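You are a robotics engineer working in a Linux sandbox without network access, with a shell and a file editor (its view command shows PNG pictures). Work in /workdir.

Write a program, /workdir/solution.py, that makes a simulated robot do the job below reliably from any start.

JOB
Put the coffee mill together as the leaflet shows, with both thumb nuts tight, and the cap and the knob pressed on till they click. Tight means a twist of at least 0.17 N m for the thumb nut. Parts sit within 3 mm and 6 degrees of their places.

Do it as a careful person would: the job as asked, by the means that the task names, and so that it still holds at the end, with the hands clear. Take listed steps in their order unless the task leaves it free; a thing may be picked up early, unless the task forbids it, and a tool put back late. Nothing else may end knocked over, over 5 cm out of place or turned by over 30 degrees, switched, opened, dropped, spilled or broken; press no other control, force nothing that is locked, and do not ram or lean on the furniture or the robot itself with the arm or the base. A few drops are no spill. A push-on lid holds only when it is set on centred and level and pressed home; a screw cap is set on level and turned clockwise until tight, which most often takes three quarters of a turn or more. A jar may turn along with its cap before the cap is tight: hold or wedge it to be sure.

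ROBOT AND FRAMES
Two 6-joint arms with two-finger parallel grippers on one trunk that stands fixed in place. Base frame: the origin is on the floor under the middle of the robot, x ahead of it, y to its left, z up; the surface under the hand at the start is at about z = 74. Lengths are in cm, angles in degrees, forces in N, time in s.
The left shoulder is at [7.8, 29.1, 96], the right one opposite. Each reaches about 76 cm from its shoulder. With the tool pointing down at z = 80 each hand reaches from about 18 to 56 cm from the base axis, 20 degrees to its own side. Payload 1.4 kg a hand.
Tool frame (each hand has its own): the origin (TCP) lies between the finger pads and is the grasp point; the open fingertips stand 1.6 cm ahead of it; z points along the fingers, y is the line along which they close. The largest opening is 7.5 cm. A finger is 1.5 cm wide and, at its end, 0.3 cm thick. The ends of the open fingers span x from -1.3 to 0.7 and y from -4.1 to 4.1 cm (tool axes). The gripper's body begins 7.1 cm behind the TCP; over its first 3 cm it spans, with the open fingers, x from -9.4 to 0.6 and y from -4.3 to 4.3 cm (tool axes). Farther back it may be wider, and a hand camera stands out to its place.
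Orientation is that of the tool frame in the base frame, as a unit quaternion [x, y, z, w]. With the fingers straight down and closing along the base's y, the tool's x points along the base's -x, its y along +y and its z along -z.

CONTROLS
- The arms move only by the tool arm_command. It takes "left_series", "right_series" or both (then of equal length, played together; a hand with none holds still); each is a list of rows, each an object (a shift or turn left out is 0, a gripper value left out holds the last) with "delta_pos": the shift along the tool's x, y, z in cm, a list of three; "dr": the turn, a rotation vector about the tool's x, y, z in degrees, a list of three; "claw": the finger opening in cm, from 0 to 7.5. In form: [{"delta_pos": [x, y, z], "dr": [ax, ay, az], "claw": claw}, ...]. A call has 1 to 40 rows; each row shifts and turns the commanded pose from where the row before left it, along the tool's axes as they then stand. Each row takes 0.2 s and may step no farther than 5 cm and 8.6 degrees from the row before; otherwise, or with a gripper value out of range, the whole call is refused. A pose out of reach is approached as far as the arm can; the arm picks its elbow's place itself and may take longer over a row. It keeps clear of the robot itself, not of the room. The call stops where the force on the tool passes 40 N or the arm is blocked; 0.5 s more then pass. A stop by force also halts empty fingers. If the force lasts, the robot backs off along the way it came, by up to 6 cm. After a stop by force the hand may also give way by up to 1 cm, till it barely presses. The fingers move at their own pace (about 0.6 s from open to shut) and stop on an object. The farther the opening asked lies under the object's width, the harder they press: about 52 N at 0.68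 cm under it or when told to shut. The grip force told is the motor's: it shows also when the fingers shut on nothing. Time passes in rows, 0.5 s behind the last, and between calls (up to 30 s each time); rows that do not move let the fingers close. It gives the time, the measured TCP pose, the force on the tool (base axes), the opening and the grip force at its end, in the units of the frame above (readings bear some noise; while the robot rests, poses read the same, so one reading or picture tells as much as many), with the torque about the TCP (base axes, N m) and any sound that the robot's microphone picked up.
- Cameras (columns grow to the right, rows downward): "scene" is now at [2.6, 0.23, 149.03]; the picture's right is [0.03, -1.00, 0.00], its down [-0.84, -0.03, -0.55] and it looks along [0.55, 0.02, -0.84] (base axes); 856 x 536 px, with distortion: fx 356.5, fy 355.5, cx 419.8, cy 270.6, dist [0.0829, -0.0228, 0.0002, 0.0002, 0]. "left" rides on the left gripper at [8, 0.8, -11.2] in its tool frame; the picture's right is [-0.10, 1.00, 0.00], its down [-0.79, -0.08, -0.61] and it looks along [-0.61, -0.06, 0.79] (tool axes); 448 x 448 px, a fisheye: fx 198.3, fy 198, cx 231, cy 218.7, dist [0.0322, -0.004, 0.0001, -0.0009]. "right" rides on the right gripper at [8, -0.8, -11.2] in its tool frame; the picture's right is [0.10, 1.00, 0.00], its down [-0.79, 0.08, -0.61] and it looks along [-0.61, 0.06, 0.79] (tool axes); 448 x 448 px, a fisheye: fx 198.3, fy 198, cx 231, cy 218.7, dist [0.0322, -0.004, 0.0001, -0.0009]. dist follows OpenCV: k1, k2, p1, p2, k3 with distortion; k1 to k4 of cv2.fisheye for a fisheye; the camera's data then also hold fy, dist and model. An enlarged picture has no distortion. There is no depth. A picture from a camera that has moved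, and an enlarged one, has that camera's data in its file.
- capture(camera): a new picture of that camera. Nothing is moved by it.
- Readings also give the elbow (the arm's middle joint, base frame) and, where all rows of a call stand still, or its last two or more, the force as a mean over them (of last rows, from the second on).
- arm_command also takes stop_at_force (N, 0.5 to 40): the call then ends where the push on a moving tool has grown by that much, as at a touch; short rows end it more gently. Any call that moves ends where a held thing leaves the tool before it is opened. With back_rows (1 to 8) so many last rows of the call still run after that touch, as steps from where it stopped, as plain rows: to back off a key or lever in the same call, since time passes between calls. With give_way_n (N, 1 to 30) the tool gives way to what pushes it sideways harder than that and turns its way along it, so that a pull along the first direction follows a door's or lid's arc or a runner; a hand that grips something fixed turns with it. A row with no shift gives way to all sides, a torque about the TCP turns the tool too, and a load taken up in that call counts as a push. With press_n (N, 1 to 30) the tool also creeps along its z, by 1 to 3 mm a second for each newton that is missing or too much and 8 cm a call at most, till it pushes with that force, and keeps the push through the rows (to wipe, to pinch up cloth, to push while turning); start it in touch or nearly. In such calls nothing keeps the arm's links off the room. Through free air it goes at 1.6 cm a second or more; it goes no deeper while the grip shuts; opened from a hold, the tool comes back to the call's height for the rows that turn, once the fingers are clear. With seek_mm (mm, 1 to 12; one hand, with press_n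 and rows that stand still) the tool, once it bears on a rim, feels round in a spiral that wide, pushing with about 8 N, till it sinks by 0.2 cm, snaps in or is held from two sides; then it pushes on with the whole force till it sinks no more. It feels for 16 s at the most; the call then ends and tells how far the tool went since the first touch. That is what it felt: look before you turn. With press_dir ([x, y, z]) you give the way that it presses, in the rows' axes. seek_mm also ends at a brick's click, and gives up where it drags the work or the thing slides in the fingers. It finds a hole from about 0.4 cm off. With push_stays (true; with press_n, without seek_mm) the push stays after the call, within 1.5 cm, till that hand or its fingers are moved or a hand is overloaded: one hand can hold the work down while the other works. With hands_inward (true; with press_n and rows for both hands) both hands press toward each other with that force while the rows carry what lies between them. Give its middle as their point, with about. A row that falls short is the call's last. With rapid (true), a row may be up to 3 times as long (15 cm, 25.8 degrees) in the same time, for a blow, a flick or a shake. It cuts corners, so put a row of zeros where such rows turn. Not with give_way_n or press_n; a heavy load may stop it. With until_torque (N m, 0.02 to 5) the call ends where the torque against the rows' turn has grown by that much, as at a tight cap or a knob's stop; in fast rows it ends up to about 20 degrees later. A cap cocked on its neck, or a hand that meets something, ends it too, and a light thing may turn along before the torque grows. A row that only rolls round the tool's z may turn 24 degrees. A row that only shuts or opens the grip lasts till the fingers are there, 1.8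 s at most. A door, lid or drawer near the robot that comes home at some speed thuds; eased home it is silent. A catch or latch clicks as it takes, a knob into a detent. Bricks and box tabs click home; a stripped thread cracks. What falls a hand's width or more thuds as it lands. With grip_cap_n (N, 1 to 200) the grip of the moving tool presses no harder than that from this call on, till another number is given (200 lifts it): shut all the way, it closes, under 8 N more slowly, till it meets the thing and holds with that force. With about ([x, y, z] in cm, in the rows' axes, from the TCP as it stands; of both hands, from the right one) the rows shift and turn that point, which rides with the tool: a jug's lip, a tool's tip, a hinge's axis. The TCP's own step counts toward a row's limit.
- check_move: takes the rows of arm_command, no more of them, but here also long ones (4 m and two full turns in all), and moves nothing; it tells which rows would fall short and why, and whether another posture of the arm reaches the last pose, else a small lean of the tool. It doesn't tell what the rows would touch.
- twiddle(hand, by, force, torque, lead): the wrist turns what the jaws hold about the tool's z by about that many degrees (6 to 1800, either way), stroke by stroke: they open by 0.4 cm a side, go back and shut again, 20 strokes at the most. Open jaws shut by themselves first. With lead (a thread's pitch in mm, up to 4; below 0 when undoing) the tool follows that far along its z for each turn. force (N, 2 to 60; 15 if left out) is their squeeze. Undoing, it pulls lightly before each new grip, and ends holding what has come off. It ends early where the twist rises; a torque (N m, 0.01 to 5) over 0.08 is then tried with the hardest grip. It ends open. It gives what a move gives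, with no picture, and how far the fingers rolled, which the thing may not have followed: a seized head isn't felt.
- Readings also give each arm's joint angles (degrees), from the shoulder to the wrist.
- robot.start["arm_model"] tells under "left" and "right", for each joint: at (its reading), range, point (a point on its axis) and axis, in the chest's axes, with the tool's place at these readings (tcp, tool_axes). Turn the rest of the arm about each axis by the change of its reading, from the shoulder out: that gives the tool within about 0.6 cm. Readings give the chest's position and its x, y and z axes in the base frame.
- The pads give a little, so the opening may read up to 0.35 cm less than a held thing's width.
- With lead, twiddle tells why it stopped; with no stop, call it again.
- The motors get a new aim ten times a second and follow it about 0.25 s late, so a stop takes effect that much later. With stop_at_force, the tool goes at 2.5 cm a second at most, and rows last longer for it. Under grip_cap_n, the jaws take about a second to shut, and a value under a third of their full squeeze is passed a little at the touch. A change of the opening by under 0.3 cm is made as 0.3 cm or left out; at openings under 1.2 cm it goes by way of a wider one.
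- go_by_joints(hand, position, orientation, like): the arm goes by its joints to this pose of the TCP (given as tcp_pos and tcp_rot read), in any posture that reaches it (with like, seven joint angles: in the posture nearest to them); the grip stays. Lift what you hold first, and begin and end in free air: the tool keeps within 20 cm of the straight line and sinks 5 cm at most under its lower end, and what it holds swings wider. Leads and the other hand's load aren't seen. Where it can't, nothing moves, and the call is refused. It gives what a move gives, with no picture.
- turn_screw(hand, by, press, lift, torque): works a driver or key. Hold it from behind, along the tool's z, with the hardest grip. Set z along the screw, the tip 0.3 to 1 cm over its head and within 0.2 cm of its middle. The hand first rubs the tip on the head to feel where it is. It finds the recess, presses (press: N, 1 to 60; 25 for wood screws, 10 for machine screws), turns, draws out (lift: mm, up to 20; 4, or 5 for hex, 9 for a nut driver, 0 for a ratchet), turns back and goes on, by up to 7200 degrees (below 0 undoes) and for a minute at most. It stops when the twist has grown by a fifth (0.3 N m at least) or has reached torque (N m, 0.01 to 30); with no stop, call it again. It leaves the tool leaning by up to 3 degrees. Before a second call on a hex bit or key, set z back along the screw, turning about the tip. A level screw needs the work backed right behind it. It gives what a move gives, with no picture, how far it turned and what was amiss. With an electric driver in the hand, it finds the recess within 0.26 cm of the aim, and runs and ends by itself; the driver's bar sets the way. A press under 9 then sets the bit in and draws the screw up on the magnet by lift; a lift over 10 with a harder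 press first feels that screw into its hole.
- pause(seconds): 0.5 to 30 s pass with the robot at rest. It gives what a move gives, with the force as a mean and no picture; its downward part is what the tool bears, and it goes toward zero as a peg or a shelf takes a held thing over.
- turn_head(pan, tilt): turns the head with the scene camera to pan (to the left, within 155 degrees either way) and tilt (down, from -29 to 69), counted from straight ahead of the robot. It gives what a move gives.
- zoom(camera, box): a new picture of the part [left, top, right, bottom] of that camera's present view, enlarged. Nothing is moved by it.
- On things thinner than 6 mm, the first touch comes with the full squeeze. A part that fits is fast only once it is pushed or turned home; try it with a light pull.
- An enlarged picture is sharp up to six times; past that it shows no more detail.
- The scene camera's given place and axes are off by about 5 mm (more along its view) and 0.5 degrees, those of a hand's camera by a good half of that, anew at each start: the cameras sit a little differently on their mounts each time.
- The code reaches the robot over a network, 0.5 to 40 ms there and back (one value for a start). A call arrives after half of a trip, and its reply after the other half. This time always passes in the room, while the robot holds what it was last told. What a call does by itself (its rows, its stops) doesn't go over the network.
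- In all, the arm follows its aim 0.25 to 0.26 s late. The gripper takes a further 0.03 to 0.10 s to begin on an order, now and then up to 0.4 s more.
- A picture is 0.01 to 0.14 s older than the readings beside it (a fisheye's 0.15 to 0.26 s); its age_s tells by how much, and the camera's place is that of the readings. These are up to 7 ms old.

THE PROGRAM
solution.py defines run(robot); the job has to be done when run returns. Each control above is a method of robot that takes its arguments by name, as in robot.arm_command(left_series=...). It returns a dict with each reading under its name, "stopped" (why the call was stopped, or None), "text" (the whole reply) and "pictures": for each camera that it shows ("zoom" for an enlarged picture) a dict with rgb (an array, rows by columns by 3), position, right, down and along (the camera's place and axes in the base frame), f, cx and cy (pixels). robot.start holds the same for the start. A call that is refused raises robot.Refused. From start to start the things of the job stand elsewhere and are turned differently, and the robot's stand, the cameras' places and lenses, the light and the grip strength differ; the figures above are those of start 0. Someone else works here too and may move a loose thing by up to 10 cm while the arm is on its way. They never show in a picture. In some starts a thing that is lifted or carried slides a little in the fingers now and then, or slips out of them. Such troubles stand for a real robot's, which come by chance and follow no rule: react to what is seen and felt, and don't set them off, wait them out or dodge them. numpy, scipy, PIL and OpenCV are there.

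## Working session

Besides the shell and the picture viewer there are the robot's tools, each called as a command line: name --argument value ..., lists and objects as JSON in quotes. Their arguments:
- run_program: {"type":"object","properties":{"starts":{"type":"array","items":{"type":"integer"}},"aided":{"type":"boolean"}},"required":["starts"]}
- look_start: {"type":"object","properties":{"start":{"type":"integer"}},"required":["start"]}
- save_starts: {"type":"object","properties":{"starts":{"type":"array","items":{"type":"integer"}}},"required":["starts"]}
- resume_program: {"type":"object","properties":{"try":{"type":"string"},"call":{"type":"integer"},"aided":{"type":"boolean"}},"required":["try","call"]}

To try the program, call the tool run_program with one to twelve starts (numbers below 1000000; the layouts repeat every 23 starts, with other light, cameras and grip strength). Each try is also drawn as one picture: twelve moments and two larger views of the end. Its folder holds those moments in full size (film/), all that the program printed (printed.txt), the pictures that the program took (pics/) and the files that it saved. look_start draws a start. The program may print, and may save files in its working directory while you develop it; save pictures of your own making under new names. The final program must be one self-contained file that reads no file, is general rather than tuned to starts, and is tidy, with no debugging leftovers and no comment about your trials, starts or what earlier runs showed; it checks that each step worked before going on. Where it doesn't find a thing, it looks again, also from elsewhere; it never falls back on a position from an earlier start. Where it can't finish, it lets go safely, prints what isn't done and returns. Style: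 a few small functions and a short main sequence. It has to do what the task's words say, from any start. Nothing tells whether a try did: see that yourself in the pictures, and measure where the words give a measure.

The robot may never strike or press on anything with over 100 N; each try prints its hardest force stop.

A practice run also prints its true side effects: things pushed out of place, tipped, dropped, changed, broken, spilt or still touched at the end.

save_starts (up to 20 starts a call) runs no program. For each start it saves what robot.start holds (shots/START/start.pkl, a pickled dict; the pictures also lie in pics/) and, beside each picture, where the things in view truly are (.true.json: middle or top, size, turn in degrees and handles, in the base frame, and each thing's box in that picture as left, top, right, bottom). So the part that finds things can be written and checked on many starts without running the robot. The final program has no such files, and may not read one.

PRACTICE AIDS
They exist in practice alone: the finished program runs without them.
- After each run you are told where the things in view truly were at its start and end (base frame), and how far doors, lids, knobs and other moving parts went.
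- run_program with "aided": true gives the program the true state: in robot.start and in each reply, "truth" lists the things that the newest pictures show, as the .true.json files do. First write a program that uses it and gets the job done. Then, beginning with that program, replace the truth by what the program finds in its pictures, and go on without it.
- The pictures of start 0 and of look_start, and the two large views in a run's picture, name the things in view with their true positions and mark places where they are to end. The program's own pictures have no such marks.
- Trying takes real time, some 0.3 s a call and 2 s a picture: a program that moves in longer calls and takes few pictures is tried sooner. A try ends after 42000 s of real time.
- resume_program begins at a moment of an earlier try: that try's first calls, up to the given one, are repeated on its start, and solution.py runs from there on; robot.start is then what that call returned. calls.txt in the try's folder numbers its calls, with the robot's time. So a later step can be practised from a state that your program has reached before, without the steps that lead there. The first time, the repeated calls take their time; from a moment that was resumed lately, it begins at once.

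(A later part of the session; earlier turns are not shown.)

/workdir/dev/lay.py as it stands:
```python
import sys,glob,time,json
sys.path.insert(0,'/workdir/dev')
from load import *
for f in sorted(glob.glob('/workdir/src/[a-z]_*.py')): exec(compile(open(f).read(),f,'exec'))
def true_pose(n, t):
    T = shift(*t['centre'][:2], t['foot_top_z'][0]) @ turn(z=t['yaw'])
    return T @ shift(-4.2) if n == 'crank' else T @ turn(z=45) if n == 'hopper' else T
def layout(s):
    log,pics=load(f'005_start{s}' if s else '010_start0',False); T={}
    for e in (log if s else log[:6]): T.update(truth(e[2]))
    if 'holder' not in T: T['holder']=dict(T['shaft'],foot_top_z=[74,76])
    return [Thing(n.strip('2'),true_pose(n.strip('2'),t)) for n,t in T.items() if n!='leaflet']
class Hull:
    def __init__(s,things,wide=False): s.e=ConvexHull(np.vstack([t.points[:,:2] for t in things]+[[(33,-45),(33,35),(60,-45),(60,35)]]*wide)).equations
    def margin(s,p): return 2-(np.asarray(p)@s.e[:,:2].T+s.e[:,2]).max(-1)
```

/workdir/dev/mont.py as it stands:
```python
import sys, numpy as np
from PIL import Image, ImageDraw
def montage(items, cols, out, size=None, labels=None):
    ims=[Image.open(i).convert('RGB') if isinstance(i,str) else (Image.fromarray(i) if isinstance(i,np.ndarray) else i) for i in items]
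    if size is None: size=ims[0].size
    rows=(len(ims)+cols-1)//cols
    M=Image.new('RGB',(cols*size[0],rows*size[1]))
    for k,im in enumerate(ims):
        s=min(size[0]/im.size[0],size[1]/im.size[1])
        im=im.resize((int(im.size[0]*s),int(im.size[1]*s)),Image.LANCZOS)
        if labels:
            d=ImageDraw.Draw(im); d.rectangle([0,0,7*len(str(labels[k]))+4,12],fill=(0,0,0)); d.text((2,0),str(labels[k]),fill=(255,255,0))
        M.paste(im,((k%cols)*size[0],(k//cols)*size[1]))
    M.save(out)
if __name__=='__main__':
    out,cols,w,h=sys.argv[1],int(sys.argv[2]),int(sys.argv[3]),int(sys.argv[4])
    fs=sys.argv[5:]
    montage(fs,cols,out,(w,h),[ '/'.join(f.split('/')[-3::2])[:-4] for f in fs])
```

```bash
cd /workdir
cat dev/ed.py; cat src/c_parts.py; python dev/calls.py 039_start210 375 405 spacer 2>&1 | cut -c1-200; python dev/calls.py 039_start210 460 480 crank 2>&1 | cut -c1-200
```

```text
def sub(f,a,b):
    import glob
    f=glob.glob(f'/workdir/src/{f}*.py')[0] if '/' not in f else f
    s=open(f).read(); assert s.count(a)==1,(f,a,s.count(a)); open(f,'w').write(s.replace(a,b))
def redef(f,start,end,new):
    import glob
    f=glob.glob(f'/workdir/src/{f}*.py')[0] if '/' not in f else f
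    s=open(f).read(); a=s.index(start); b=s.index(end,a+1) if end else len(s); open(f,'w').write(s[:a]+new+s[b:])
# ---------------------------------------------------------------- the parts, each standing on z = 0

DECK = 9.7
STUD = [(0, DECK), (0.285, DECK), (0.285, 11.36), (0.22, 11.5), (0, 11.5)]
MODEL = {
    "case": box((-6.6, 6.6), (-6.6, 6.6), (8.57, DECK)) + box((-6.77, 6.77), (-6.77, 6.77), (0.4, 1.13))
    + box((-5.8, 5.8), (-5.8, 5.8), (5.28, 8.57)) + box((-5.8, -2.9), (-5.8, 5.8), (1.13, 5.28))
    + box((2.9, 5.8), (-5.8, 5.8), (1.13, 5.28)) + box((-5.7, 5.7), (4.2, 5.8), (1.13, 5.28))
    + box((-2.5, 2.5), (-5.81, -5.5), (6.07, 7.67)) + turned([(2.35, DECK), (0, DECK + 0.01)])
    + turned(STUD, [2], 5, 5) + turned(STUD, [2], -5, -5),
    "holder": box((-3, 3), (-3, 3), (0, 2)),
    "shaft": turned([(0, 0), (0.3, 0), (0.3, 1), (0.8, 1), (0.8, 2.6), (1.3, 2.6), (1.3, 3.05), (0.55, 5.13),
                     (0.445, 5.13), (0.445, 11.2), (0, 11.2)], [6]) + box((-0.29, 0.29), (-0.29, 0.29), (11.2, 12.45))
    + turned([(0, 12.45), (0.245, 12.45), (0.245, 13.3), (0.16, 13.4), (0, 13.4)], [2]),
    "ring": turned([(1.635, 0), (1.92, 0), (2.016, 0.12), (2.016, 2.8), (1.635, 2.8), (1.2, 1.4)], [0, 1, 5]),
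    "hopper": turned([(1.6, 0), (2.5, 0), (2.5, 1.25), (3.593, 2.99), (3.593, 4.6), (3.287, 4.6), (3.287, 2.99),
                      (1.6, 1.25)], [0, 2, 3, 6, 7])
    + turned([(0.484, 3), (0.947, 3), (0.947, 4), (0.484, 4)], [0, 1])
    + box((2.3, 8.167), (-1.09, 1.09), (0, 0.36)) + turned([(0.378, 0.36), (0, 0.37)], x=7.08)
    + box((-8.167, -2.3), (-1.09, 1.09), (0, 0.36)) + turned([(0.378, 0.36), (0, 0.37)], x=-7.08),
    "nut": turned([(0.326, 0), (0.73, 0), (0.73, 0.41), (1.209, 0.41), (1.209, 1.39), (0.326, 1.39)], [0]),
    "lid": turned([(0.505, 0), (2.9, 0), (2.9, 0.28), (3.504, 0.28), (3.504, 0.706), (1.198, 0.706), (1.198, 1.71),
                   (0.505, 1.71)], [0]),
    "spacer": turned([(0.479, 0), (0.896, 0), (0.896, 1.02), (0.479, 1.02)], [0]),
    "crank": box((-0.887, 0.887), (-0.887, 0.887), (0, 1.136)) + box((-0.344, 0.344), (-0.344, 0.344), (0.8, 1.138))
    + box((0.7, 7.4), (-0.576, 0.576), (0.04, 0.713))
    + turned([(0, 0), (1.087, 0), (1.087, 0.88), (0.29, 0.88), (0.29, 1.98), (0.21, 2.08), (0, 2.08)], [4], x=8.21),
    "cap": turned([(0, 0), (0.785, 0), (0.785, 1.096), (0.71, 1.452), (0.333, 1.772), (0, 1.772)], [3, 4]),
    "knob": turned([(0, 0), (0.775, 0), (0.993, 0.873), (1.446, 1.955), (1.446, 2.829), (0.897, 3.436), (0, 3.436)], [2, 3]),
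    "drawer": box((-2.745, 2.745), (-3.9, 6.06), (0, 3.6)) + box((-2.415, 2.415), (-3.34, 5.73), (3.3, 3.602))
    + box((-3.145, 3.145), (-4.28, -3.67), (0.06, 4.29)) + posed(tube(0, 0.87, 5.2, 6.06), shift(z=2.08) @ turn(x=90)),
    "leaflet": posed(box((0, 0.1), (-21, 21), (0, 29.7)), turn(y=33)),
}
SURFACE = {kind: surface(model, 1.5 if kind == "leaflet" else 0.6) for kind, model in MODEL.items()}
LYING = {kind: shift(z=-carry(turn(y=angle), corners(MODEL[kind]))[:, 2].min()) @ turn(y=angle)
         for kind, angle in {"shaft": 96, "ring": 90, "nut": 90, "spacer": 90, "cap": 90, "knob": 71}.items()}


@dataclass(eq=False)
class Thing:
    """A part at a pose, with the parts that are mounted on it; their poses are in its frame."""
    kind: str
    pose: np.ndarray
    parts: list = field(default_factory=list)

    @property
    def model(self):
        return MODEL[self.kind] + [shape for part in self.parts for shape in part.shapes]

    @property
    def shapes(self):
        return posed(self.model, self.pose)

    @property
    def points(self):
        return carry(self.pose, np.vstack([SURFACE[self.kind], *(part.points for part in self.parts)]))

    def count(self, kind):
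        return sum(part.kind == kind for part in self.parts)

    def part(self, kind):
        return [part for part in self.parts if part.kind == kind][-1]


def lying(thing):
    return tilt(thing.pose) > 45


def points_of(things, *left_out):
    return np.vstack([np.zeros((0, 3))] + [thing.points for thing in things if thing not in left_out])


FINGER = [(1.6, -0.557, 0.626, 0, 0.291), (-1.014, -2.636, 0.624, 0.048, 0.739), (-6, -7.5, 0.696, 0.401, 2.744)]
PALM = box((-9.4, 0.6), (-4.3, 4.3), (-10.1, -6.5))
GRIPPER = (box((-9.4, 0.7), (-4.5, 4.5), (-10.1, -6.2)) + box((-8.4, -0.4), (-4, 4), (-22, -10.1))
           + box((0, 10.3), (-2.2, 2.2), (-13.7, -10)))
FOREARM_SHAPE, WRIST_SHAPE = box((-4, 4), (-4, 4), (0, FOREARM + 3)), box((-4, 4), (-4, 4), (0, WRIST_LINK + 3))


def fingers(width):
    """The fingers in the tool's frame, from their cross-sections: z, x from, x to, y from, y to."""
    return [(Block([(x, side * (width / 2 + y), cut[0]) for cut in cuts for x in cut[1:3] for y in cut[3:]]), np.eye(4))
            for side in (1, -1) for cuts in zip(FINGER, FINGER[1:])]


375 r 6 [36.3, -17.6, 79.6] [0, 0, -2] 1.55 
376 see_load spacer 0.91 [37.1, -18.3, 77.6] 0 [0.1, -0.1, -0.1, -0.6, -0.4, 0.0] ('spacer', [36.9, -18.1, 78.1], -22.0, 0)
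377 r 21 [31.7, -8.6, 91.2] [-2, -2, -1] 2.76  heard: thud
380 r 27 [9.2, -51.1, 101.6] [1, -1, 2] 2.76 
388 SURVEY ('spacer', [36.0, -18.6, 74.0], 0, 0)
389 r 27 [36.2, -18.6, 80.6] [0, 0, 1] 3.26 
391 watch spacer 0.32 [36.2, -17.3, 73.5] 0 [0.1, 1.3, -0.5, -1.7, -0.2, 0.3] ('spacer', [35.8, -18.0, 74.8], 156.0, 90)
392 r 31 [9.3, -51.1, 101.5] [0, 0, 1] 3.26 
400 SURVEY ('spacer', [35.7, -18.2, 74.9], -45, 90)
401 r 27 [36.3, -19.0, 81.3] [0, 0, 0] 3.26 
403 watch spacer 0.38 [35.7, -17.8, 73.9] 132 [-0.0, 0.4, -1.0, 0.9, 0.5, 21.9] ('spacer', [35.8, -18.0, 74.8], 156.0, 90)
404 r 24 [9.4, -51.0, 101.7] [1, -1, 1] 3.26 
460 r 6 [31.6, -13.8, 80.7] [1, 2, -3] 0.45 
461 see_load crank 0.77 [23.5, -14.8, 77.7] 7 [0.0, -0.1, -0.0, 0.3, -0.3, -0.1] ('crank', [27.6, -14.0, 78.7], 7.0, 0)
462 r 15 [34.7, -9.6, 89.5] [-1, 0, -1] 1.65 
465 r 30 [9.4, -51.2, 101.6] [1, 0, 1] 1.65 
473 SURVEY ('crank', [33.8, -10.7, 74.0], 173, 0)
474 r 30 [25.5, -9.5, 81.4] [0, -1, 1] 2.04 
476 watch crank 0.57 [34.2, -16.8, 73.9] 146 [0.4, -6.0, -0.1, -0.5, -0.2, -27.3] ('crank', [29.6, -9.2, 75.0], -7.0, 90)
477 r 16 [24.9, -9.1, 78.3] [-1, -1, 0] 2.04 
479 watch crank 0.41 [33.9, -10.3, 72.4] 177 [0.6, 0.1, -1.6, -2.0, 0.2, 4.7] ('crank', [29.6, -9.2, 75.0], -7.0, 90)
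480 r 27 [9.2, -51.2, 101.7] [0, 0, 0] 2.04 
```

```bash
cd /workdir && cp -r src old/src_v6 && cat dev/fake.py && cat dev/debug.py && cat dev/resee.py
```

```text
# offline dry run of the whole program on a kinematic robot
from lay import *
import lay, collections
LEAF={0:(74,-2,19),1:(75.3,4.3,6),2:(75.5,1.6,7.5),3:(70.4,-15.7,-38),4:(68.9,-16.8,-1),5:(66,-26,-6),6:(71.3,-8.2,0),7:(70,4,8),8:(69.7,13.1,-5.6),9:(58.2,-34.9,-35),10:(70,20,3),11:(66,-1,5),12:(68,0,0)}
START=pickle.load(open(glob.glob('/workdir/shots/*/start.pkl')[0],'rb'))
class Fake:
    class Refused(Exception): pass
    def __init__(s):
        s.start=START; s.t=0; s.calls=0; s.pics=0; s.P={}; s.w={}
        for side in SHOULDER:
            P=shift(*START[side+'_tcp_pos']); P[:3,:3]=Rotation.from_quat(START[side+'_tcp_rot']).as_matrix(); s.P[side]=P; s.w[side]=7.5
        s.strokes=0; s.notes=[]
    def go_by_joints(s,**kw): raise s.Refused
    def arm_command(s,**kw):
        side='left' if 'left_series' in kw else 'right'; s.calls+=1
        fr=sys._getframe(); names={}
        while fr: names[fr.f_code.co_name]=fr; fr=fr.f_back
        for r in kw[side+'_series']:
            assert norm(r.get('delta_pos',0))<=5 and norm(r.get('dr',0))<=8.6
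            s.P[side]=s.P[side]@shift(*r.get('delta_pos',(0,0,0)))@turn(*r.get('dr',(0,0,0))); s.t+=.2
            q=joints(side,s.P[side])
            if min((q-LOWEST).min(),(HIGHEST-q).min())<-.5: s.notes.append(('limit',q.round().tolist(),list(names)[1:5]))
            if 'claw' in r:
                s.t+=.4; s.w[side]=2.7 if r['claw']==4.5 else r['claw']
                if r['claw']==0: s.w[side]=names['pick_up'].f_locals['grip'].width-.15 if 'pick_up' in names else 4.3 if 'press_knob' in names or 'slide_case' in names else 2.13
        s.t+=.5; rep=dict(text='heard: snap',stopped=None)
        if 'screw_down' not in names: s.strokes=0
        else: s.strokes=(10.7-names['screw_down'].f_locals['nut'].pose[2,3])*3600
        for d in SHOULDER: rep.update({d+'_tcp_pos':place(s.P[d]),d+'_tcp_rot':Rotation.from_matrix(s.P[d][:3,:3]).as_quat(),d+'_grip_width':s.w[d],d+'_wrist_torque':[0,0,.4*(s.strokes>2200)]})
        return rep
def see(self,thing,*a): self.robot.pics+=1; return Fit(thing.pose,1,100,np.zeros((6,6)))
lay.STIFFNESS=STIFFNESS*1e3; Arm.see=see; Arm.find_fingers=lambda s:None; Arm.picture=lambda *a:None; lay.face_case=lambda *a:None
def jitter(th,seed,TAB):
    rg=np.random.default_rng(seed); tab=Hull([t for t in th if t.kind!='leaflet'])
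    for t in th:
        if t.kind in('leaflet','shaft'): continue
        oth=KDTree(points_of([o for o in th if o.kind!='shaft'],t)[:,:2]); r=3 if t.kind=='case' else 5 if t.kind=='holder' else 9
        for _ in range(60):
            P=standing(*(place(t.pose)[:2]+rg.normal(0,r,2)),rg.uniform(0,360)); pts=carry(P,SURFACE[t.kind])[:,:2]
            if tab.margin(pts).min()>0 and TAB.margin(pts).min()>1 and oth.query(pts)[0].min()>3.5: t.pose=P; break
    [t for t in th if t.kind=='shaft'][0].pose=shift(z=1)@[t for t in th if t.kind=='holder'][0].pose
def dry(s,seed=0,verbose=True):
    TB=pickle.load(open('/workdir/dev/tables.pkl','rb'))[s]; th=layout(s)+[Thing('leaflet',TB[1])]; tab=Table.__new__(Table); tab.sides=TB[0]; R=Fake(); log=[]
    if seed: jitter(th,seed*100+s,tab)
    def survey(b):
        b.park()
        if b.mill:
            if sys._getframe(1).f_code.co_name=='draw_closer':
                t=[x for x in b.loose if alike(x,b.doubted[-1])][0]; t.pose=shift(*carry(turn(z=outward(nearer(place(t.pose)),place(t.pose))),(-7,0,0)))@t.pose; log.append('DRAW')
            return
        b.mill=[t for t in th if t.kind=='case'][0]; b.fixed=[t for t in th if t.kind in('holder','leaflet')]; b.loose=[t for t in th if t.kind in SEATS]; b.table=tab; R.b=b
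    lay.survey=survey; pu,pd,ps=pick_up,put_down,plan_slide
    def pu2(b,a,t,g,*x): log.append(a.side[0].upper()+t.kind+('*' if g.dislike>=25 else '')); pu(b,a,t,g,*x)
    def pd2(b,a,sp): log[-1]+='>'; pd(b,a,sp)
    def ps2(*a): r=ps(*a); log.append(r[0][0].upper()+'slide'); return r
    lay.pick_up,lay.put_down,lay.plan_slide=pu2,pd2,ps2; t=time.time()
    lay.print=lambda *a: log.append('!!'+' '.join(map(str,a))[:70])
    f0=fit; rg=np.random.default_rng(s+100*seed); done=set()
    def f2(b,kind,*a):
        if len(sys.argv)>3 and kind in LYING and kind not in done and (kind!='nut' or b.mill.count('nut')):
            done.add(kind); t=[t for t in b.loose if t.kind==kind][0]; oth=KDTree(b.points(t)[:,:2])
            while 1:
                P=standing(*(place(t.pose)[:2]+rg.uniform()*gap(t.pose,b.mill.pose)[:2]+rg.normal(0,4,2)),rg.uniform(0,360))@LYING[kind]; pts=carry(P,SURFACE[kind])[:,:2]
                if tab.margin(pts).min()>0 and oth.query(pts)[0].min()>1.5: t.pose=P; break
            log.append(f'({P[0,3]:.0f},{P[1,3]:.0f},{bearing(P[:,2]):.0f})')
            try: return f0(b,kind,*a)
            except Trouble as e:
                log.append('FAIL '+str(e)[:22]); b.loose=[x for x in b.loose if x is not t]; b.mill.parts.append(seated(kind)); [x.hold(None) for x in b.arms.values()]
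        f0(b,kind,*a)
    S0=STEPS; lay.STEPS=[(n,f2 if f is f0 else f,*a) for n,f,*a in S0 if len(sys.argv)<4 or f is not tighten]
    run(R); lay.STEPS=S0; m=R.b.mill.pose
    lay.pick_up,lay.put_down,lay.plan_slide=pu,pd,ps
    print(s,seed,place(m)[:2].round(),round(yaw(m)),' '.join(log),f'| sim {R.t:.0f} calls {R.calls} pics {R.pics} cpu {time.time()-t:.0f} MB {__import__("resource").getrusage(0).ru_maxrss//1000}',R.notes[:1],flush=True)
    return R
if __name__=='__main__':
    for seed in eval(sys.argv[2]):
        for s in eval(sys.argv[1]): dry(s,seed)
# ---- dev only: logging wrappers
import pickle, time, traceback, base64, sys, zlib
np.set_printoptions(suppress=True, precision=2, linewidth=250, floatmode='fixed')
LOG = []
def say(*a):
    LOG.append(f'[{REC.ncalls()} {REC.t:.0f}s] ' + ' '.join(str(x) for x in a))
class Rec:
    def __init__(s, robot):
        s.robot, s.start, s.Refused, s.log, s.npic, s.truth, s.t, s.base = robot, robot.start, robot.Refused, [], 0, {}, 0, 0
        s.keep('start', {}, robot.start)
    def keep(s, name, kw, r):
        e = {k: v for k, v in r.items() if k != 'pictures'}; s.t = r.get('t', s.t)
        e['pictures'] = {c: {k: v for k, v in p.items() if k != 'rgb'} for c, p in r['pictures'].items()}
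        if name != 'start':
            for p in e['pictures'].values():
                p['index'] = s.npic; s.npic += 1
        if r['pictures']: s.last = r.get('truth', [])
        s.log.append((name, kw, e))
        skip = ('t: ', 'tcp_', 'contact_force', 'wrist_torque', 'grip_width', 'grip_force', 'joint angles', 'elbow', 'chest', 'head pan', 'joints allow', 'mean force', 'stops so far')
        if name in ('arm_command', 'go_by_joints'):
            for l in r['text'].split('\n'):
                if l and not any(k in l[:26] for k in skip): say('  >>', l[:170])
    def __getattr__(s, name):
        def call(**kw):
            r = getattr(s.robot, name)(**kw); s.keep(name, kw, r); return r
        return call
    def note(s, what, **kw): s.log.append(('note', dict(what=what, **kw), {'pictures': {}}))
    def ncalls(s): return s.base + sum(1 for e in s.log if e[0] not in ('note', 'start'))
def true_things():
    out = []
    for t in REC.last:
        n = t['name'].split()[-1].replace('burr', 'ring')
        if n not in MODEL or n == 'leaflet': continue
        T = shift(*t['centre'][:2], t['foot_top_z'][0]) @ turn(z=t['yaw'])
        th = Thing(n, T @ shift(-4.2) if n == 'crank' else T @ turn(z=45) if n == 'hopper' else T); th.tilt = t.get('tilt'); out.append(th)
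    return out
def plain(t): return (t.kind, t.pose.copy(), [plain(p) for p in t.parts])
def unplain(t): return Thing(t[0], t[1], [unplain(p) for p in t[2]])
def wrap_fn(name, before=None, after=None, owner=None):
    f = getattr(owner, name) if owner else globals()[name]
    def g(*a, **k):
        if before: before(*a, **k)
        r = f(*a, **k)
        if after: after(r, *a, **k)
        return r
    setattr(owner, name, g) if owner else globals().__setitem__(name, g)
LAST = {}
wrap_fn('refine', after=lambda r, model, pose, pictures, spread, others=(), *a, **k: LAST.update(fit=r, pic=pictures[0], others=others, model=model))
def show():
    pic, fit = LAST['pic'], LAST['fit']; im = (255 * (pic.rgb / 255.)**0.7).astype(np.uint8).copy()
    for u in pic.trace(LAST['model'], fit.pose, LAST['others'], 6)[0]: cv2.circle(im, tuple(np.round(u * 16).astype(int)), 9, (0, 255, 0), -1, cv2.LINE_AA, 4)
    cv2.imwrite(f'v{REC.ncalls():04d}.jpg', im[::-1, ::-1, ::-1], [cv2.IMWRITE_JPEG_QUALITY, 90])
_see = Arm.see
def see(arm, thing, spread, *a, **k):
    try: return _see(arm, thing, spread, *a, **k)
    finally:
        fit = LAST['fit']; show(); who = sys._getframe(1).f_code.co_name
        REC.note('see', side=arm.side, who=who, thing=plain(thing), fit=fit.pose, share=fit.share, cam=LAST['pic'].pose, tool=arm.pose, width=arm.width, load=arm.load and plain(arm.load), things=[plain(t) for t in BENCH.things], spread=np.array(spread), errors=ERRORS[arm.side].copy(), q=arm.angles.copy())
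        say(f'  {who} {arm.side[0]} {thing.kind} {fit.share:.2f}', gap(thing.pose, fit.pose), ERRORS[arm.side].round(1).tolist() if who == 'watch' else '')
Arm.see = see
wrap_fn('find_fingers', after=lambda r, a: (show(), say('fingers', a.side, round(LAST['fit'].share, 2), place(a.mount))), owner=Arm)
wrap_fn('ease', after=lambda r, a, goal: say('    ease', sys._getframe(2).f_code.co_name, gap(goal, a.pose)), owner=Arm)
wrap_fn('grip', after=lambda r, a, *w: say('    grip', w, a.width), owner=Arm)
wrap_fn('pick_up', before=lambda b, a, t, g, *x: say('pick', a.side, t.kind, place(t.pose), 'lean', round(180 - tilt(t.pose @ g.pose)), 'w', g.width, 'q', joints(a.side, t.pose @ g.pose).round()))
wrap_fn('put_down', before=lambda b, a, s: say('put down', place(s), round(yaw(s))))
wrap_fn('choose_site', after=lambda r, *a: say('site', place(r), round(yaw(r))))
wrap_fn('feel_for_hole', before=lambda a, tool, where, *x: say('  FEEL at', where()), after=lambda r, a, tool, where, *x: say('  found at', where()))
wrap_fn('follow', after=lambda r, a, p, *x, **k: sys._getframe(2).f_code.co_name in ('screw_down', 'wrench', 'press_cap') and 'claw' not in k and say('    follow', len(p), gap(p[-1], a.pose), r[a.side + '_wrist_torque'][2], r[a.side + '_contact_force'], a.width), owner=Arm)
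wrap_fn('screw_down', after=lambda r, a, nut, s, l: say('  screwed', l, round(nut.pose[2, 3], 3)))
def tell_truth(*a):
    th = true_things(); case = [t for t in th if t.kind == 'case']
    if case: say('  TRUE case', gap(BENCH.mill.pose, case[0].pose)[[0, 1, 2, 5]], *[f'{t.kind}{place(inv(case[0].pose) @ t.pose).round(1).tolist()}y{yaw(inv(case[0].pose) @ t.pose):.0f}t{t.tilt}' for t in th if t.kind != 'case' and (t.tilt or norm(gap(t.pose, case[0].pose)[:2]) < 9.5)])
wrap_fn('check_seated', after=tell_truth)
wrap_fn('overview', after=lambda r, *a: LAST.update(overview=r))
def surveyed(r, bench):
    if 'overview' not in LAST: return
    p = LAST['overview']; im = p.rgb.copy(); REC.note('overview', pose=p.pose, things=[plain(t) for t in bench.things], call=REC.ncalls()); cv2.imwrite(f'o{REC.ncalls():04d}.png', im[..., ::-1])
    for u in p.pixels(outline([s for t in bench.things for s in t.shapes], place(p.pose), .3)[0]): cv2.circle(im, tuple(u.astype(int)), 0, (0, 255, 0), -1)
    cv2.imwrite(f's{REC.ncalls():04d}.jpg', im[..., ::-1])
    say('SURVEY', *[f'{t.kind}({t.pose[0, 3]:.1f},{t.pose[1, 3]:.1f}' + (f' LYING {bearing(t.pose[:, 2]):.0f})' if lying(t) else f',{yaw(t.pose):.0f})' if t.kind in TURNS else ')') for t in bench.things], 'missing', bench.missing(LARGE + SMALL))
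wrap_fn('survey', after=surveyed)
wrap_fn('learn_arms', after=lambda r, b: (say('skew', place(b.skew)), tell_truth()))
def state(bench):
    return dict(call=REC.ncalls(), errors=dict(ERRORS), bench={k: v for k, v in vars(bench).items() if k not in ('robot', 'arms', 'mill', 'loose', 'fixed', 'table', 'doubted', 'tried', 'heard')}, mill=plain(bench.mill), loose=[plain(t) for t in bench.loose], fixed=[plain(t) for t in bench.fixed], table=vars(bench.table),
                arms={s: {k: v for k, v in vars(a).items() if k not in ('robot', 'heard', 'load')} for s, a in bench.arms.items()},
                lens={c: {k: (v if k != 'rgb' else v.shape) for k, v in p.items()} for c, p in REC.start['pictures'].items()})
_attempt, _run, _print, COUNT = attempt, run, print, [0]
def print(*a): say('PRINT', *a); _print(f'[{REC.ncalls()} step {COUNT[0] - 1}]', *a)
def attempt(bench, *step):
    global BENCH
    BENCH = bench; k = COUNT[0]; COUNT[0] += 1
    if RESUME and k < RESUME[0] or k > STOP or k in SKIP: return True
    if RESUME and k == RESUME[0]:
        st = RESUME[1]; ERRORS.update(st['errors']); vars(bench).update(st['bench']); bench.mill, bench.loose, bench.fixed = unplain(st['mill']), [*map(unplain, st['loose'])], [*map(unplain, st['fixed'])]
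        bench.table = Table.__new__(Table); vars(bench.table).update(st['table'])
        for s, a in bench.arms.items(): vars(a).update(st['arms'][s])
    say('STEP', k, STEPS[k][0])
    if bench.mill: STATES[k] = state(bench)
    return _attempt(bench, *step)
STATES = {}
def run(robot):
    global REC
    REC = Rec(robot); t0 = time.time()
    if RESUME:
        REC.base = RESUME[1]['call']; REC.start['pictures'] = {c: dict(p, rgb=np.zeros(p['rgb'], np.uint8)) for c, p in RESUME[1]['lens'].items()}
    try: _run(REC)
    except Exception: print(traceback.format_exc()[-500:])
    finally:
        open('log.txt', 'w').write('\n'.join(LOG) + '\n'); pickle.dump(REC.log, open('log.pkl', 'wb')); pickle.dump(STATES, open('states.pkl', 'wb'))
        _print('real', round(time.time() - t0), 'cpu', round(time.process_time()), 'MB', __import__('resource').getrusage(0).ru_maxrss // 1000, 'feels', sum('FEEL' in l for l in LOG))
"""looks(glob, want): the logged looks of the hands, for refitting offline"""
import sys; sys.path.insert(0,'/workdir/dev')
from lay import *
def unplain(t): return Thing(t[0], t[1], [unplain(p) for p in t[2]])
def looks(pattern, want):
    for d in sorted(glob.glob(f'/workdir/runs/{pattern}/log.pkl')):
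        run=d.split('/')[-2]; log,pics=load(run,False); n=0
        for i,(name,kw,r) in enumerate(log):
            if name not in('note','start'): n+=1
            if name=='note' and kw['what']=='see' and want(kw,run,n):
                p=dict([p for p in pics if p['at']<i][-1]); p['rgb']=np.array(Image.open(p['file']).convert('RGB'))
                thing=unplain(kw['thing']); things=[unplain(t) for t in kw['things']]
                hand=posed(fingers(kw['width'])+PALM,kw['tool'])
                if kw['load'] and kw['who']!='see_load': hand+=posed(unplain(kw['load']).shapes,kw['tool'])
                if kw['who']=='check_seated':
                    m=things[0]; others=Thing('case',m.pose,[q for q in m.parts if not(q.kind==thing.kind and norm(gap(m.pose@q.pose,thing.pose)[:3])<1)]).shapes
                else: others=[s for t in things if not(t.kind==thing.kind and norm(gap(t.pose,thing.pose)[:3])<1) and norm(gap(t.pose,kw['tool'])[:2])<22 for s in t.shapes]
                yield dict(kw,run=run,call=n,data=p,thing=thing,others=others+hand)
def overlay(pic,model,pose,others):
    im=(255*(pic.rgb/255.)**0.7).astype(np.uint8).copy()
    for u in pic.trace(model,pose,others,6)[0]: cv2.circle(im,tuple(np.round(u*16).astype(int)),9,(0,255,0),-1,cv2.LINE_AA,4)
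    return im[::-1,::-1]
def sheet(ims,cols,size,out='/workdir/tmp/m.png'):
    ims=[cv2.resize(np.ascontiguousarray(i),(size,size),interpolation=cv2.INTER_AREA) for i in ims]; ims+=[0*ims[0]]*(-len(ims)%cols)
    Image.fromarray(np.vstack([np.hstack(ims[k:k+cols]) for k in range(0,len(ims),cols)])).save(out)
```

```bash
cd /workdir && cat src/d_fit.py; sed -n 1,75p src/a_geom.py
```

```text
# ---------------------------------------------------------------- fitting a model to the edges in pictures


def camera_pose(data):
    return np.r_[np.c_[data["right"], data["down"], data["along"], data["position"]], [[0, 0, 0, 1]]]


class Picture:
    """A picture without distortion, and the pose of its camera."""

    def __init__(self, data, pose=None):
        self.rgb, self.f, self.centre = data["rgb"], data["f"], np.array([data["cx"], data["cy"]])
        self.pose = camera_pose(data) if pose is None else pose
        self.size = np.array(self.rgb.shape[1::-1])
        self.smooth = cv2.GaussianBlur(self.rgb.astype(np.float32), (0, 0), 0.8)
        self.grain = max(0.4, np.median(norm(self.smooth[::5, 2::5] - self.smooth[::5, :-2:5], axis=2)) / 2)

    def pixels(self, points):
        local = (points - self.pose[:3, 3]) @ self.pose[:3, :3]
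        return self.centre + self.f * local[..., :2] / np.maximum(local[..., 2:], 0.1)

    def on_level(self, pixels, z):
        rays = (np.asarray(pixels) - self.centre) / self.f @ self.pose[:3, :2].T + self.pose[:3, 2]
        return place(self.pose) + rays * (z - self.pose[2, 3]) / rays[..., 2:]

    def scale(self, point):
        return self.f / max(carry(inv(self.pose), point)[2], 1.0)

    def trace(self, model, pose, others, step):
        """A model's edge pixels, their normals, and how the pixels move with a change of the pose."""
        points, directions = outline(posed(model, pose), place(self.pose), step / self.scale(place(pose)), others)
        pixels = self.pixels(points)
        inside = ((pixels > 2) & (pixels < self.size - 3)).all(1)
        points, directions, pixels = points[inside], directions[inside], pixels[inside]
        normals = (self.pixels(points + 1e-3 * directions) - pixels) @ [[0, 1], [-1, 0]]
        moves = [axis + 0 * points for axis in np.eye(3)] + [np.cross(np.radians(axis), points - place(pose)) for axis in np.eye(3)]
        flow = np.stack([self.pixels(points + 1e-3 * move) - pixels for move in moves], -1) * 1e3
        return pixels, normals / (norm(normals, axis=1)[:, None] + 1e-12), flow

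    def edges_across(self, pixels, normals, reach):
        """Offsets and strengths (0 to 1) of the picture's edges along each normal."""
        offsets = np.arange(-reach - 4.0, reach + 5)
        spots = (pixels[:, None, None] + normals[:, None, None] * offsets[:, None]
                 + (normals @ [[0, 1], [-1, 0]])[:, None, None] * np.linspace(-3, 3, 5)[:, None, None])
        strips = cv2.remap(self.smooth, spots.reshape(len(pixels), -1, 2).astype(np.float32), None, cv2.INTER_CUBIC,
                           borderMode=cv2.BORDER_REPLICATE).reshape(len(pixels), 5, -1, 3)
        across = norm(np.gradient(strips.mean(1), axis=1), axis=2)
        along = norm(strips[:, 3:].mean(1) - strips[:, :2].mean(1), axis=2)[:, 4:-4] / 4.5
        before, here, after = across[:, 3:-5], across[:, 4:-4], across[:, 5:-3]
        clear = (here - 2 * along - 0.5 * np.minimum(across[:, 1:-7], across[:, 7:-1]) - 0.3 * self.grain).clip(0)
        strength = ((here > before) & (here >= after)) * clear / (clear + 1.5 * self.grain)
        return offsets[4:-4] + 0.5 * (after - before) / (2 * here - before - after).clip(1e-3), strength

    def edge_maps(self, low, high, cell):
        """For eight directions, how edgy each cell of a part of the picture is."""
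        fine = max(1.0, cell / 3)
        size = np.maximum(((high - low) / fine).astype(int), 8)
        part = cv2.warpAffine(cv2.GaussianBlur(self.smooth, (0, 0), 0.7 * fine), np.c_[np.eye(2), -low] / fine,
                              tuple(size), borderMode=cv2.BORDER_REPLICATE)
        down, right = np.gradient(part, axis=(0, 1))
        angles = np.arange(8, dtype=np.float32) * np.pi / 8
        steep = np.array([norm(right * np.cos(a) + down * np.sin(a), axis=2) for a in angles])
        clear = (steep - 2 * np.roll(steep, 4, 0) - ndimage.grey_opening(steep, (1, 7, 7)) - 0.5 * self.grain).clip(0)
        return clear / (clear + 1.0 + self.grain), fine


def search(model, pose, picture, spread, others=()):
    """The rough pose, within about twice the spread, at which most of a model's edges show in the picture."""
    size = np.ptp(picture.pixels(corners(posed(model, pose))), axis=0).clip(20, 500).mean()
    pixels, normals, flow = picture.trace(model, pose, others, max(2.0, size / 25))
    if len(pixels) < 10:
        return pose
    margin = (2.5 * norm(flow * spread, axis=2).max(0) + 0.1 * size).clip(0, 250)
    low, cell = (pixels.min(0) - margin).clip(0), max(1.0, size / 70)
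    maps, fine = picture.edge_maps(low, np.minimum(pixels.max(0) + margin, picture.size), cell)
    layers = np.round(np.arctan2(normals[:, 1], normals[:, 0]) * 8 / np.pi).astype(int) % 8
    stir = np.einsum("nki,nkj->ij", flow * spread, flow * spread) / len(pixels)
    random, best = np.random.default_rng(0), np.zeros((1, 6))
    for wander, slack in (1e3, 4), (4, 2), (2, 1), (1, 0.5):
        width = 2 * int(slack * cell / fine * 0.6) + 1
        wide = ndimage.uniform_filter(ndimage.maximum_filter(maps, (1, width, width)), (1, width, width))
        wide -= 0.7 * ndimage.uniform_filter(wide, (1, 4 * width + 9, 4 * width + 9))
        steps = random.multivariate_normal(np.zeros(6), inv(np.eye(6) + 4 * stir / (wander * cell)**2), 4000)
        tries = np.r_[best, np.resize(best, steps.shape) + steps * (1 if wander > 4 else 0.7)]
        spots = ((pixels - low)[:, :, None] + flow * spread @ tries.T) / fine + 0.5
        rows, columns = spots[:, 1].clip(0, wide.shape[1] - 1).astype(int), spots[:, 0].clip(0, wide.shape[2] - 1).astype(int)
        scores = wide[layers[:, None], rows, columns].mean(0) - 0.002 * (tries**2).sum(1)
        best = tries[np.argsort(-scores)[:int(20 * slack)]]
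    return nudged(pose, best[0] * spread)


@dataclass
class Fit:
    pose: np.ndarray
    share: float  # of the model's edge points that were found in the picture
    count: int = 0
    doubt: np.ndarray = None  # the pose's covariance


def refine(model, pose, pictures, spread, others=(), expected=None, reach=6):
    """Draws a model's edges onto the pictures'."""
    expected, share = pose if expected is None else expected, 0.0
    stiffness = np.diag(np.maximum(spread, 1e-4)**-2.0)
    for blurs in np.geomspace(reach / 2, 0.7, 18).reshape(3, 6):
        traces = [(picture, *picture.trace(model, pose, others, 4)) for picture in pictures]
        found = [(*picture.edges_across(pixels, normals, reach), np.einsum("nk,nkj->nj", normals, flow))
                 for picture, pixels, normals, flow in traces if len(pixels) > 5]
        if not found:
            return Fit(pose, 0.0)
        offsets, strength, slopes = (np.vstack(column) for column in zip(*found))
        change, pull = np.zeros(6), gap(pose, expected)
        for blur in np.repeat(blurs, 3):
            miss = offsets - (slopes @ change)[:, None]
            weights = strength * np.exp(-0.5 * (miss / blur)**2)
            weights /= weights.sum(1, keepdims=True) + 0.25
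            normal = 0.3 * slopes.T * weights.sum(1) @ slopes + stiffness
            change = np.linalg.solve(normal, 0.3 * slopes.T @ (weights * offsets).sum(1) + stiffness @ pull)
        pose, share = nudged(pose, change), (2 * strength * np.exp(-0.5 * miss**2)).max(1).clip(0, 1).mean()
    return Fit(pose, float(share), len(offsets), inv(normal) * len(offsets) / 40)


def locate(model, pose, picture, spread, others=()):
    spread = np.asarray(spread, float)
    return refine(model, search(model, pose, picture, spread, others), [picture], spread, others, pose)


import contextlib
import functools
import heapq
import itertools
import re
from collections import Counter
from dataclasses import dataclass, field

import cv2
import numpy as np
from numpy.linalg import inv, norm
from scipy import ndimage
from scipy.linalg import block_diag
from scipy.spatial import ConvexHull, KDTree
from scipy.spatial.transform import Rotation

# ---------------------------------------------------------------- poses (4 x 4, cm and degrees)

TABLE = 74.0


class Trouble(Exception):
    """A step did not go as it should."""


def shift(x=0.0, y=0.0, z=0.0):
    pose = np.eye(4)
    pose[:3, 3] = x, y, z
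    return pose


def turn(x=0.0, y=0.0, z=0.0):
    pose = np.eye(4)
    pose[:3, :3] = cv2.Rodrigues(np.radians([x, y, z]))[0]
    return pose


def place(pose):
    return pose[:3, 3].copy()


def rotvec(pose):
    return Rotation.from_matrix(pose[:3, :3]).as_rotvec(degrees=True)


def carry(pose, points):
    return np.asarray(points, float) @ pose[:3, :3].T + pose[:3, 3]


def nudged(pose, change):
    """The pose shifted by change[:3] and turned on the spot by change[3:], in the outer axes."""
    return shift(*(place(pose) + change[:3])) @ turn(*change[3:]) @ shift(*-place(pose)) @ pose


def gap(start, end):
    """The change that takes one pose to the other."""
    return np.r_[place(end) - place(start), rotvec(end @ inv(start))]


def lever(arm):
    """Turns a change of pose at one point into the change at a point that is fixed to it."""
    return np.block([[np.eye(3), np.radians(np.cross(np.eye(3), arm)).T], [np.zeros((3, 3)), np.eye(3)]])


def bearing(vector):
    return np.degrees(np.arctan2(vector[1], vector[0]))


def yaw(pose):
    return bearing(pose[:, 0])


def tilt(pose):
    return np.degrees(np.arccos(np.clip(pose[2, 2], -1, 1)))
```

```bash
cd /workdir && r=runs/039_start210; python dev/mont.py tmp/m.png 4 380 380 $r/v0390.jpg $r/v0391.jpg $r/v0402.jpg $r/v0403.jpg $r/v0415.jpg $r/v0427.jpg $r/v0476.jpg $r/v0479.jpg; python dev/calls.py 039_start210 405 453 spacer 2>&1 | grep -v '^[0-9]* [lr] ' | cut -c1-200
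```

```text
412 SURVEY ('spacer', [36.2, -18.3, 74.9], -150, 90)
415 watch spacer 0.12 [36.6, -22.2, 74.4] -142 [0.4, -3.9, -0.5, -0.3, 0.4, 7.7] ('spacer', [35.8, -18.0, 74.8], 156.0, 90)
424 SURVEY ('spacer', [35.3, -18.7, 74.9], 29, 90)
427 watch spacer 0.2 [37.0, -19.3, 74.2] 25 [1.7, -0.6, -0.7, 1.0, -1.8, -5.7] ('spacer', [35.8, -18.0, 74.8], 156.0, 90)
436 SURVEY ('spacer', [36.4, -18.9, 74.9], 136, 90)
440 watch spacer 0.44 [36.5, -18.9, 75.5] 170 [0.1, 0.0, 0.6, 1.1, 2.8, 25.3] ('spacer', [35.8, -18.0, 74.8], 156.0, 90)
450 SURVEY ('spacer', [36.0, -18.6, 74.0], 0, 0)
453 watch spacer 0.33 [35.8, -18.1, 73.9] 0 [-0.2, 0.5, -0.1, -0.6, -0.4, -0.1] ('spacer', [35.8, -18.0, 74.8], 156.0, 90)Traceback (most recent call last):
  File "/workdir/dev/mont.py", line 18, in <module>
    montage(fs,cols,out,(w,h),[ '/'.join(f.split('/')[-3::2])[:-4] for f in fs])
    ~~~~~~~^^^^^^^^^^^^^^^^^^^^^^^^^^^^^^^^^^^^^^^^^^^^^^^^^^^^^^^^^^^^^^^^^^^^^
  File "/workdir/dev/mont.py", line 4, in montage
    ims=[Image.open(i).convert('RGB') if isinstance(i,str) else (Image.fromarray(i) if isinstance(i,np.ndarray) else i) for i in items]
         ~~~~~~~~~~^^^
    fp = builtins.open(filename, "rb")
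FileNotFoundError: [Errno 2] No such file or directory: 'runs/039_start210/v0390.jpg'
```

View /workdir/tmp/m.png

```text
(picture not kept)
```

```bash
cd /workdir; r=runs/039_start210; python dev/mont.py tmp/m.png 4 350 350 $r/v0391.jpg $r/v0403.jpg $r/v0415.jpg $r/v0427.jpg $r/v0440.jpg $r/v0453.jpg $r/v0476.jpg $r/v0479.jpg
```

```text
(no output)
```

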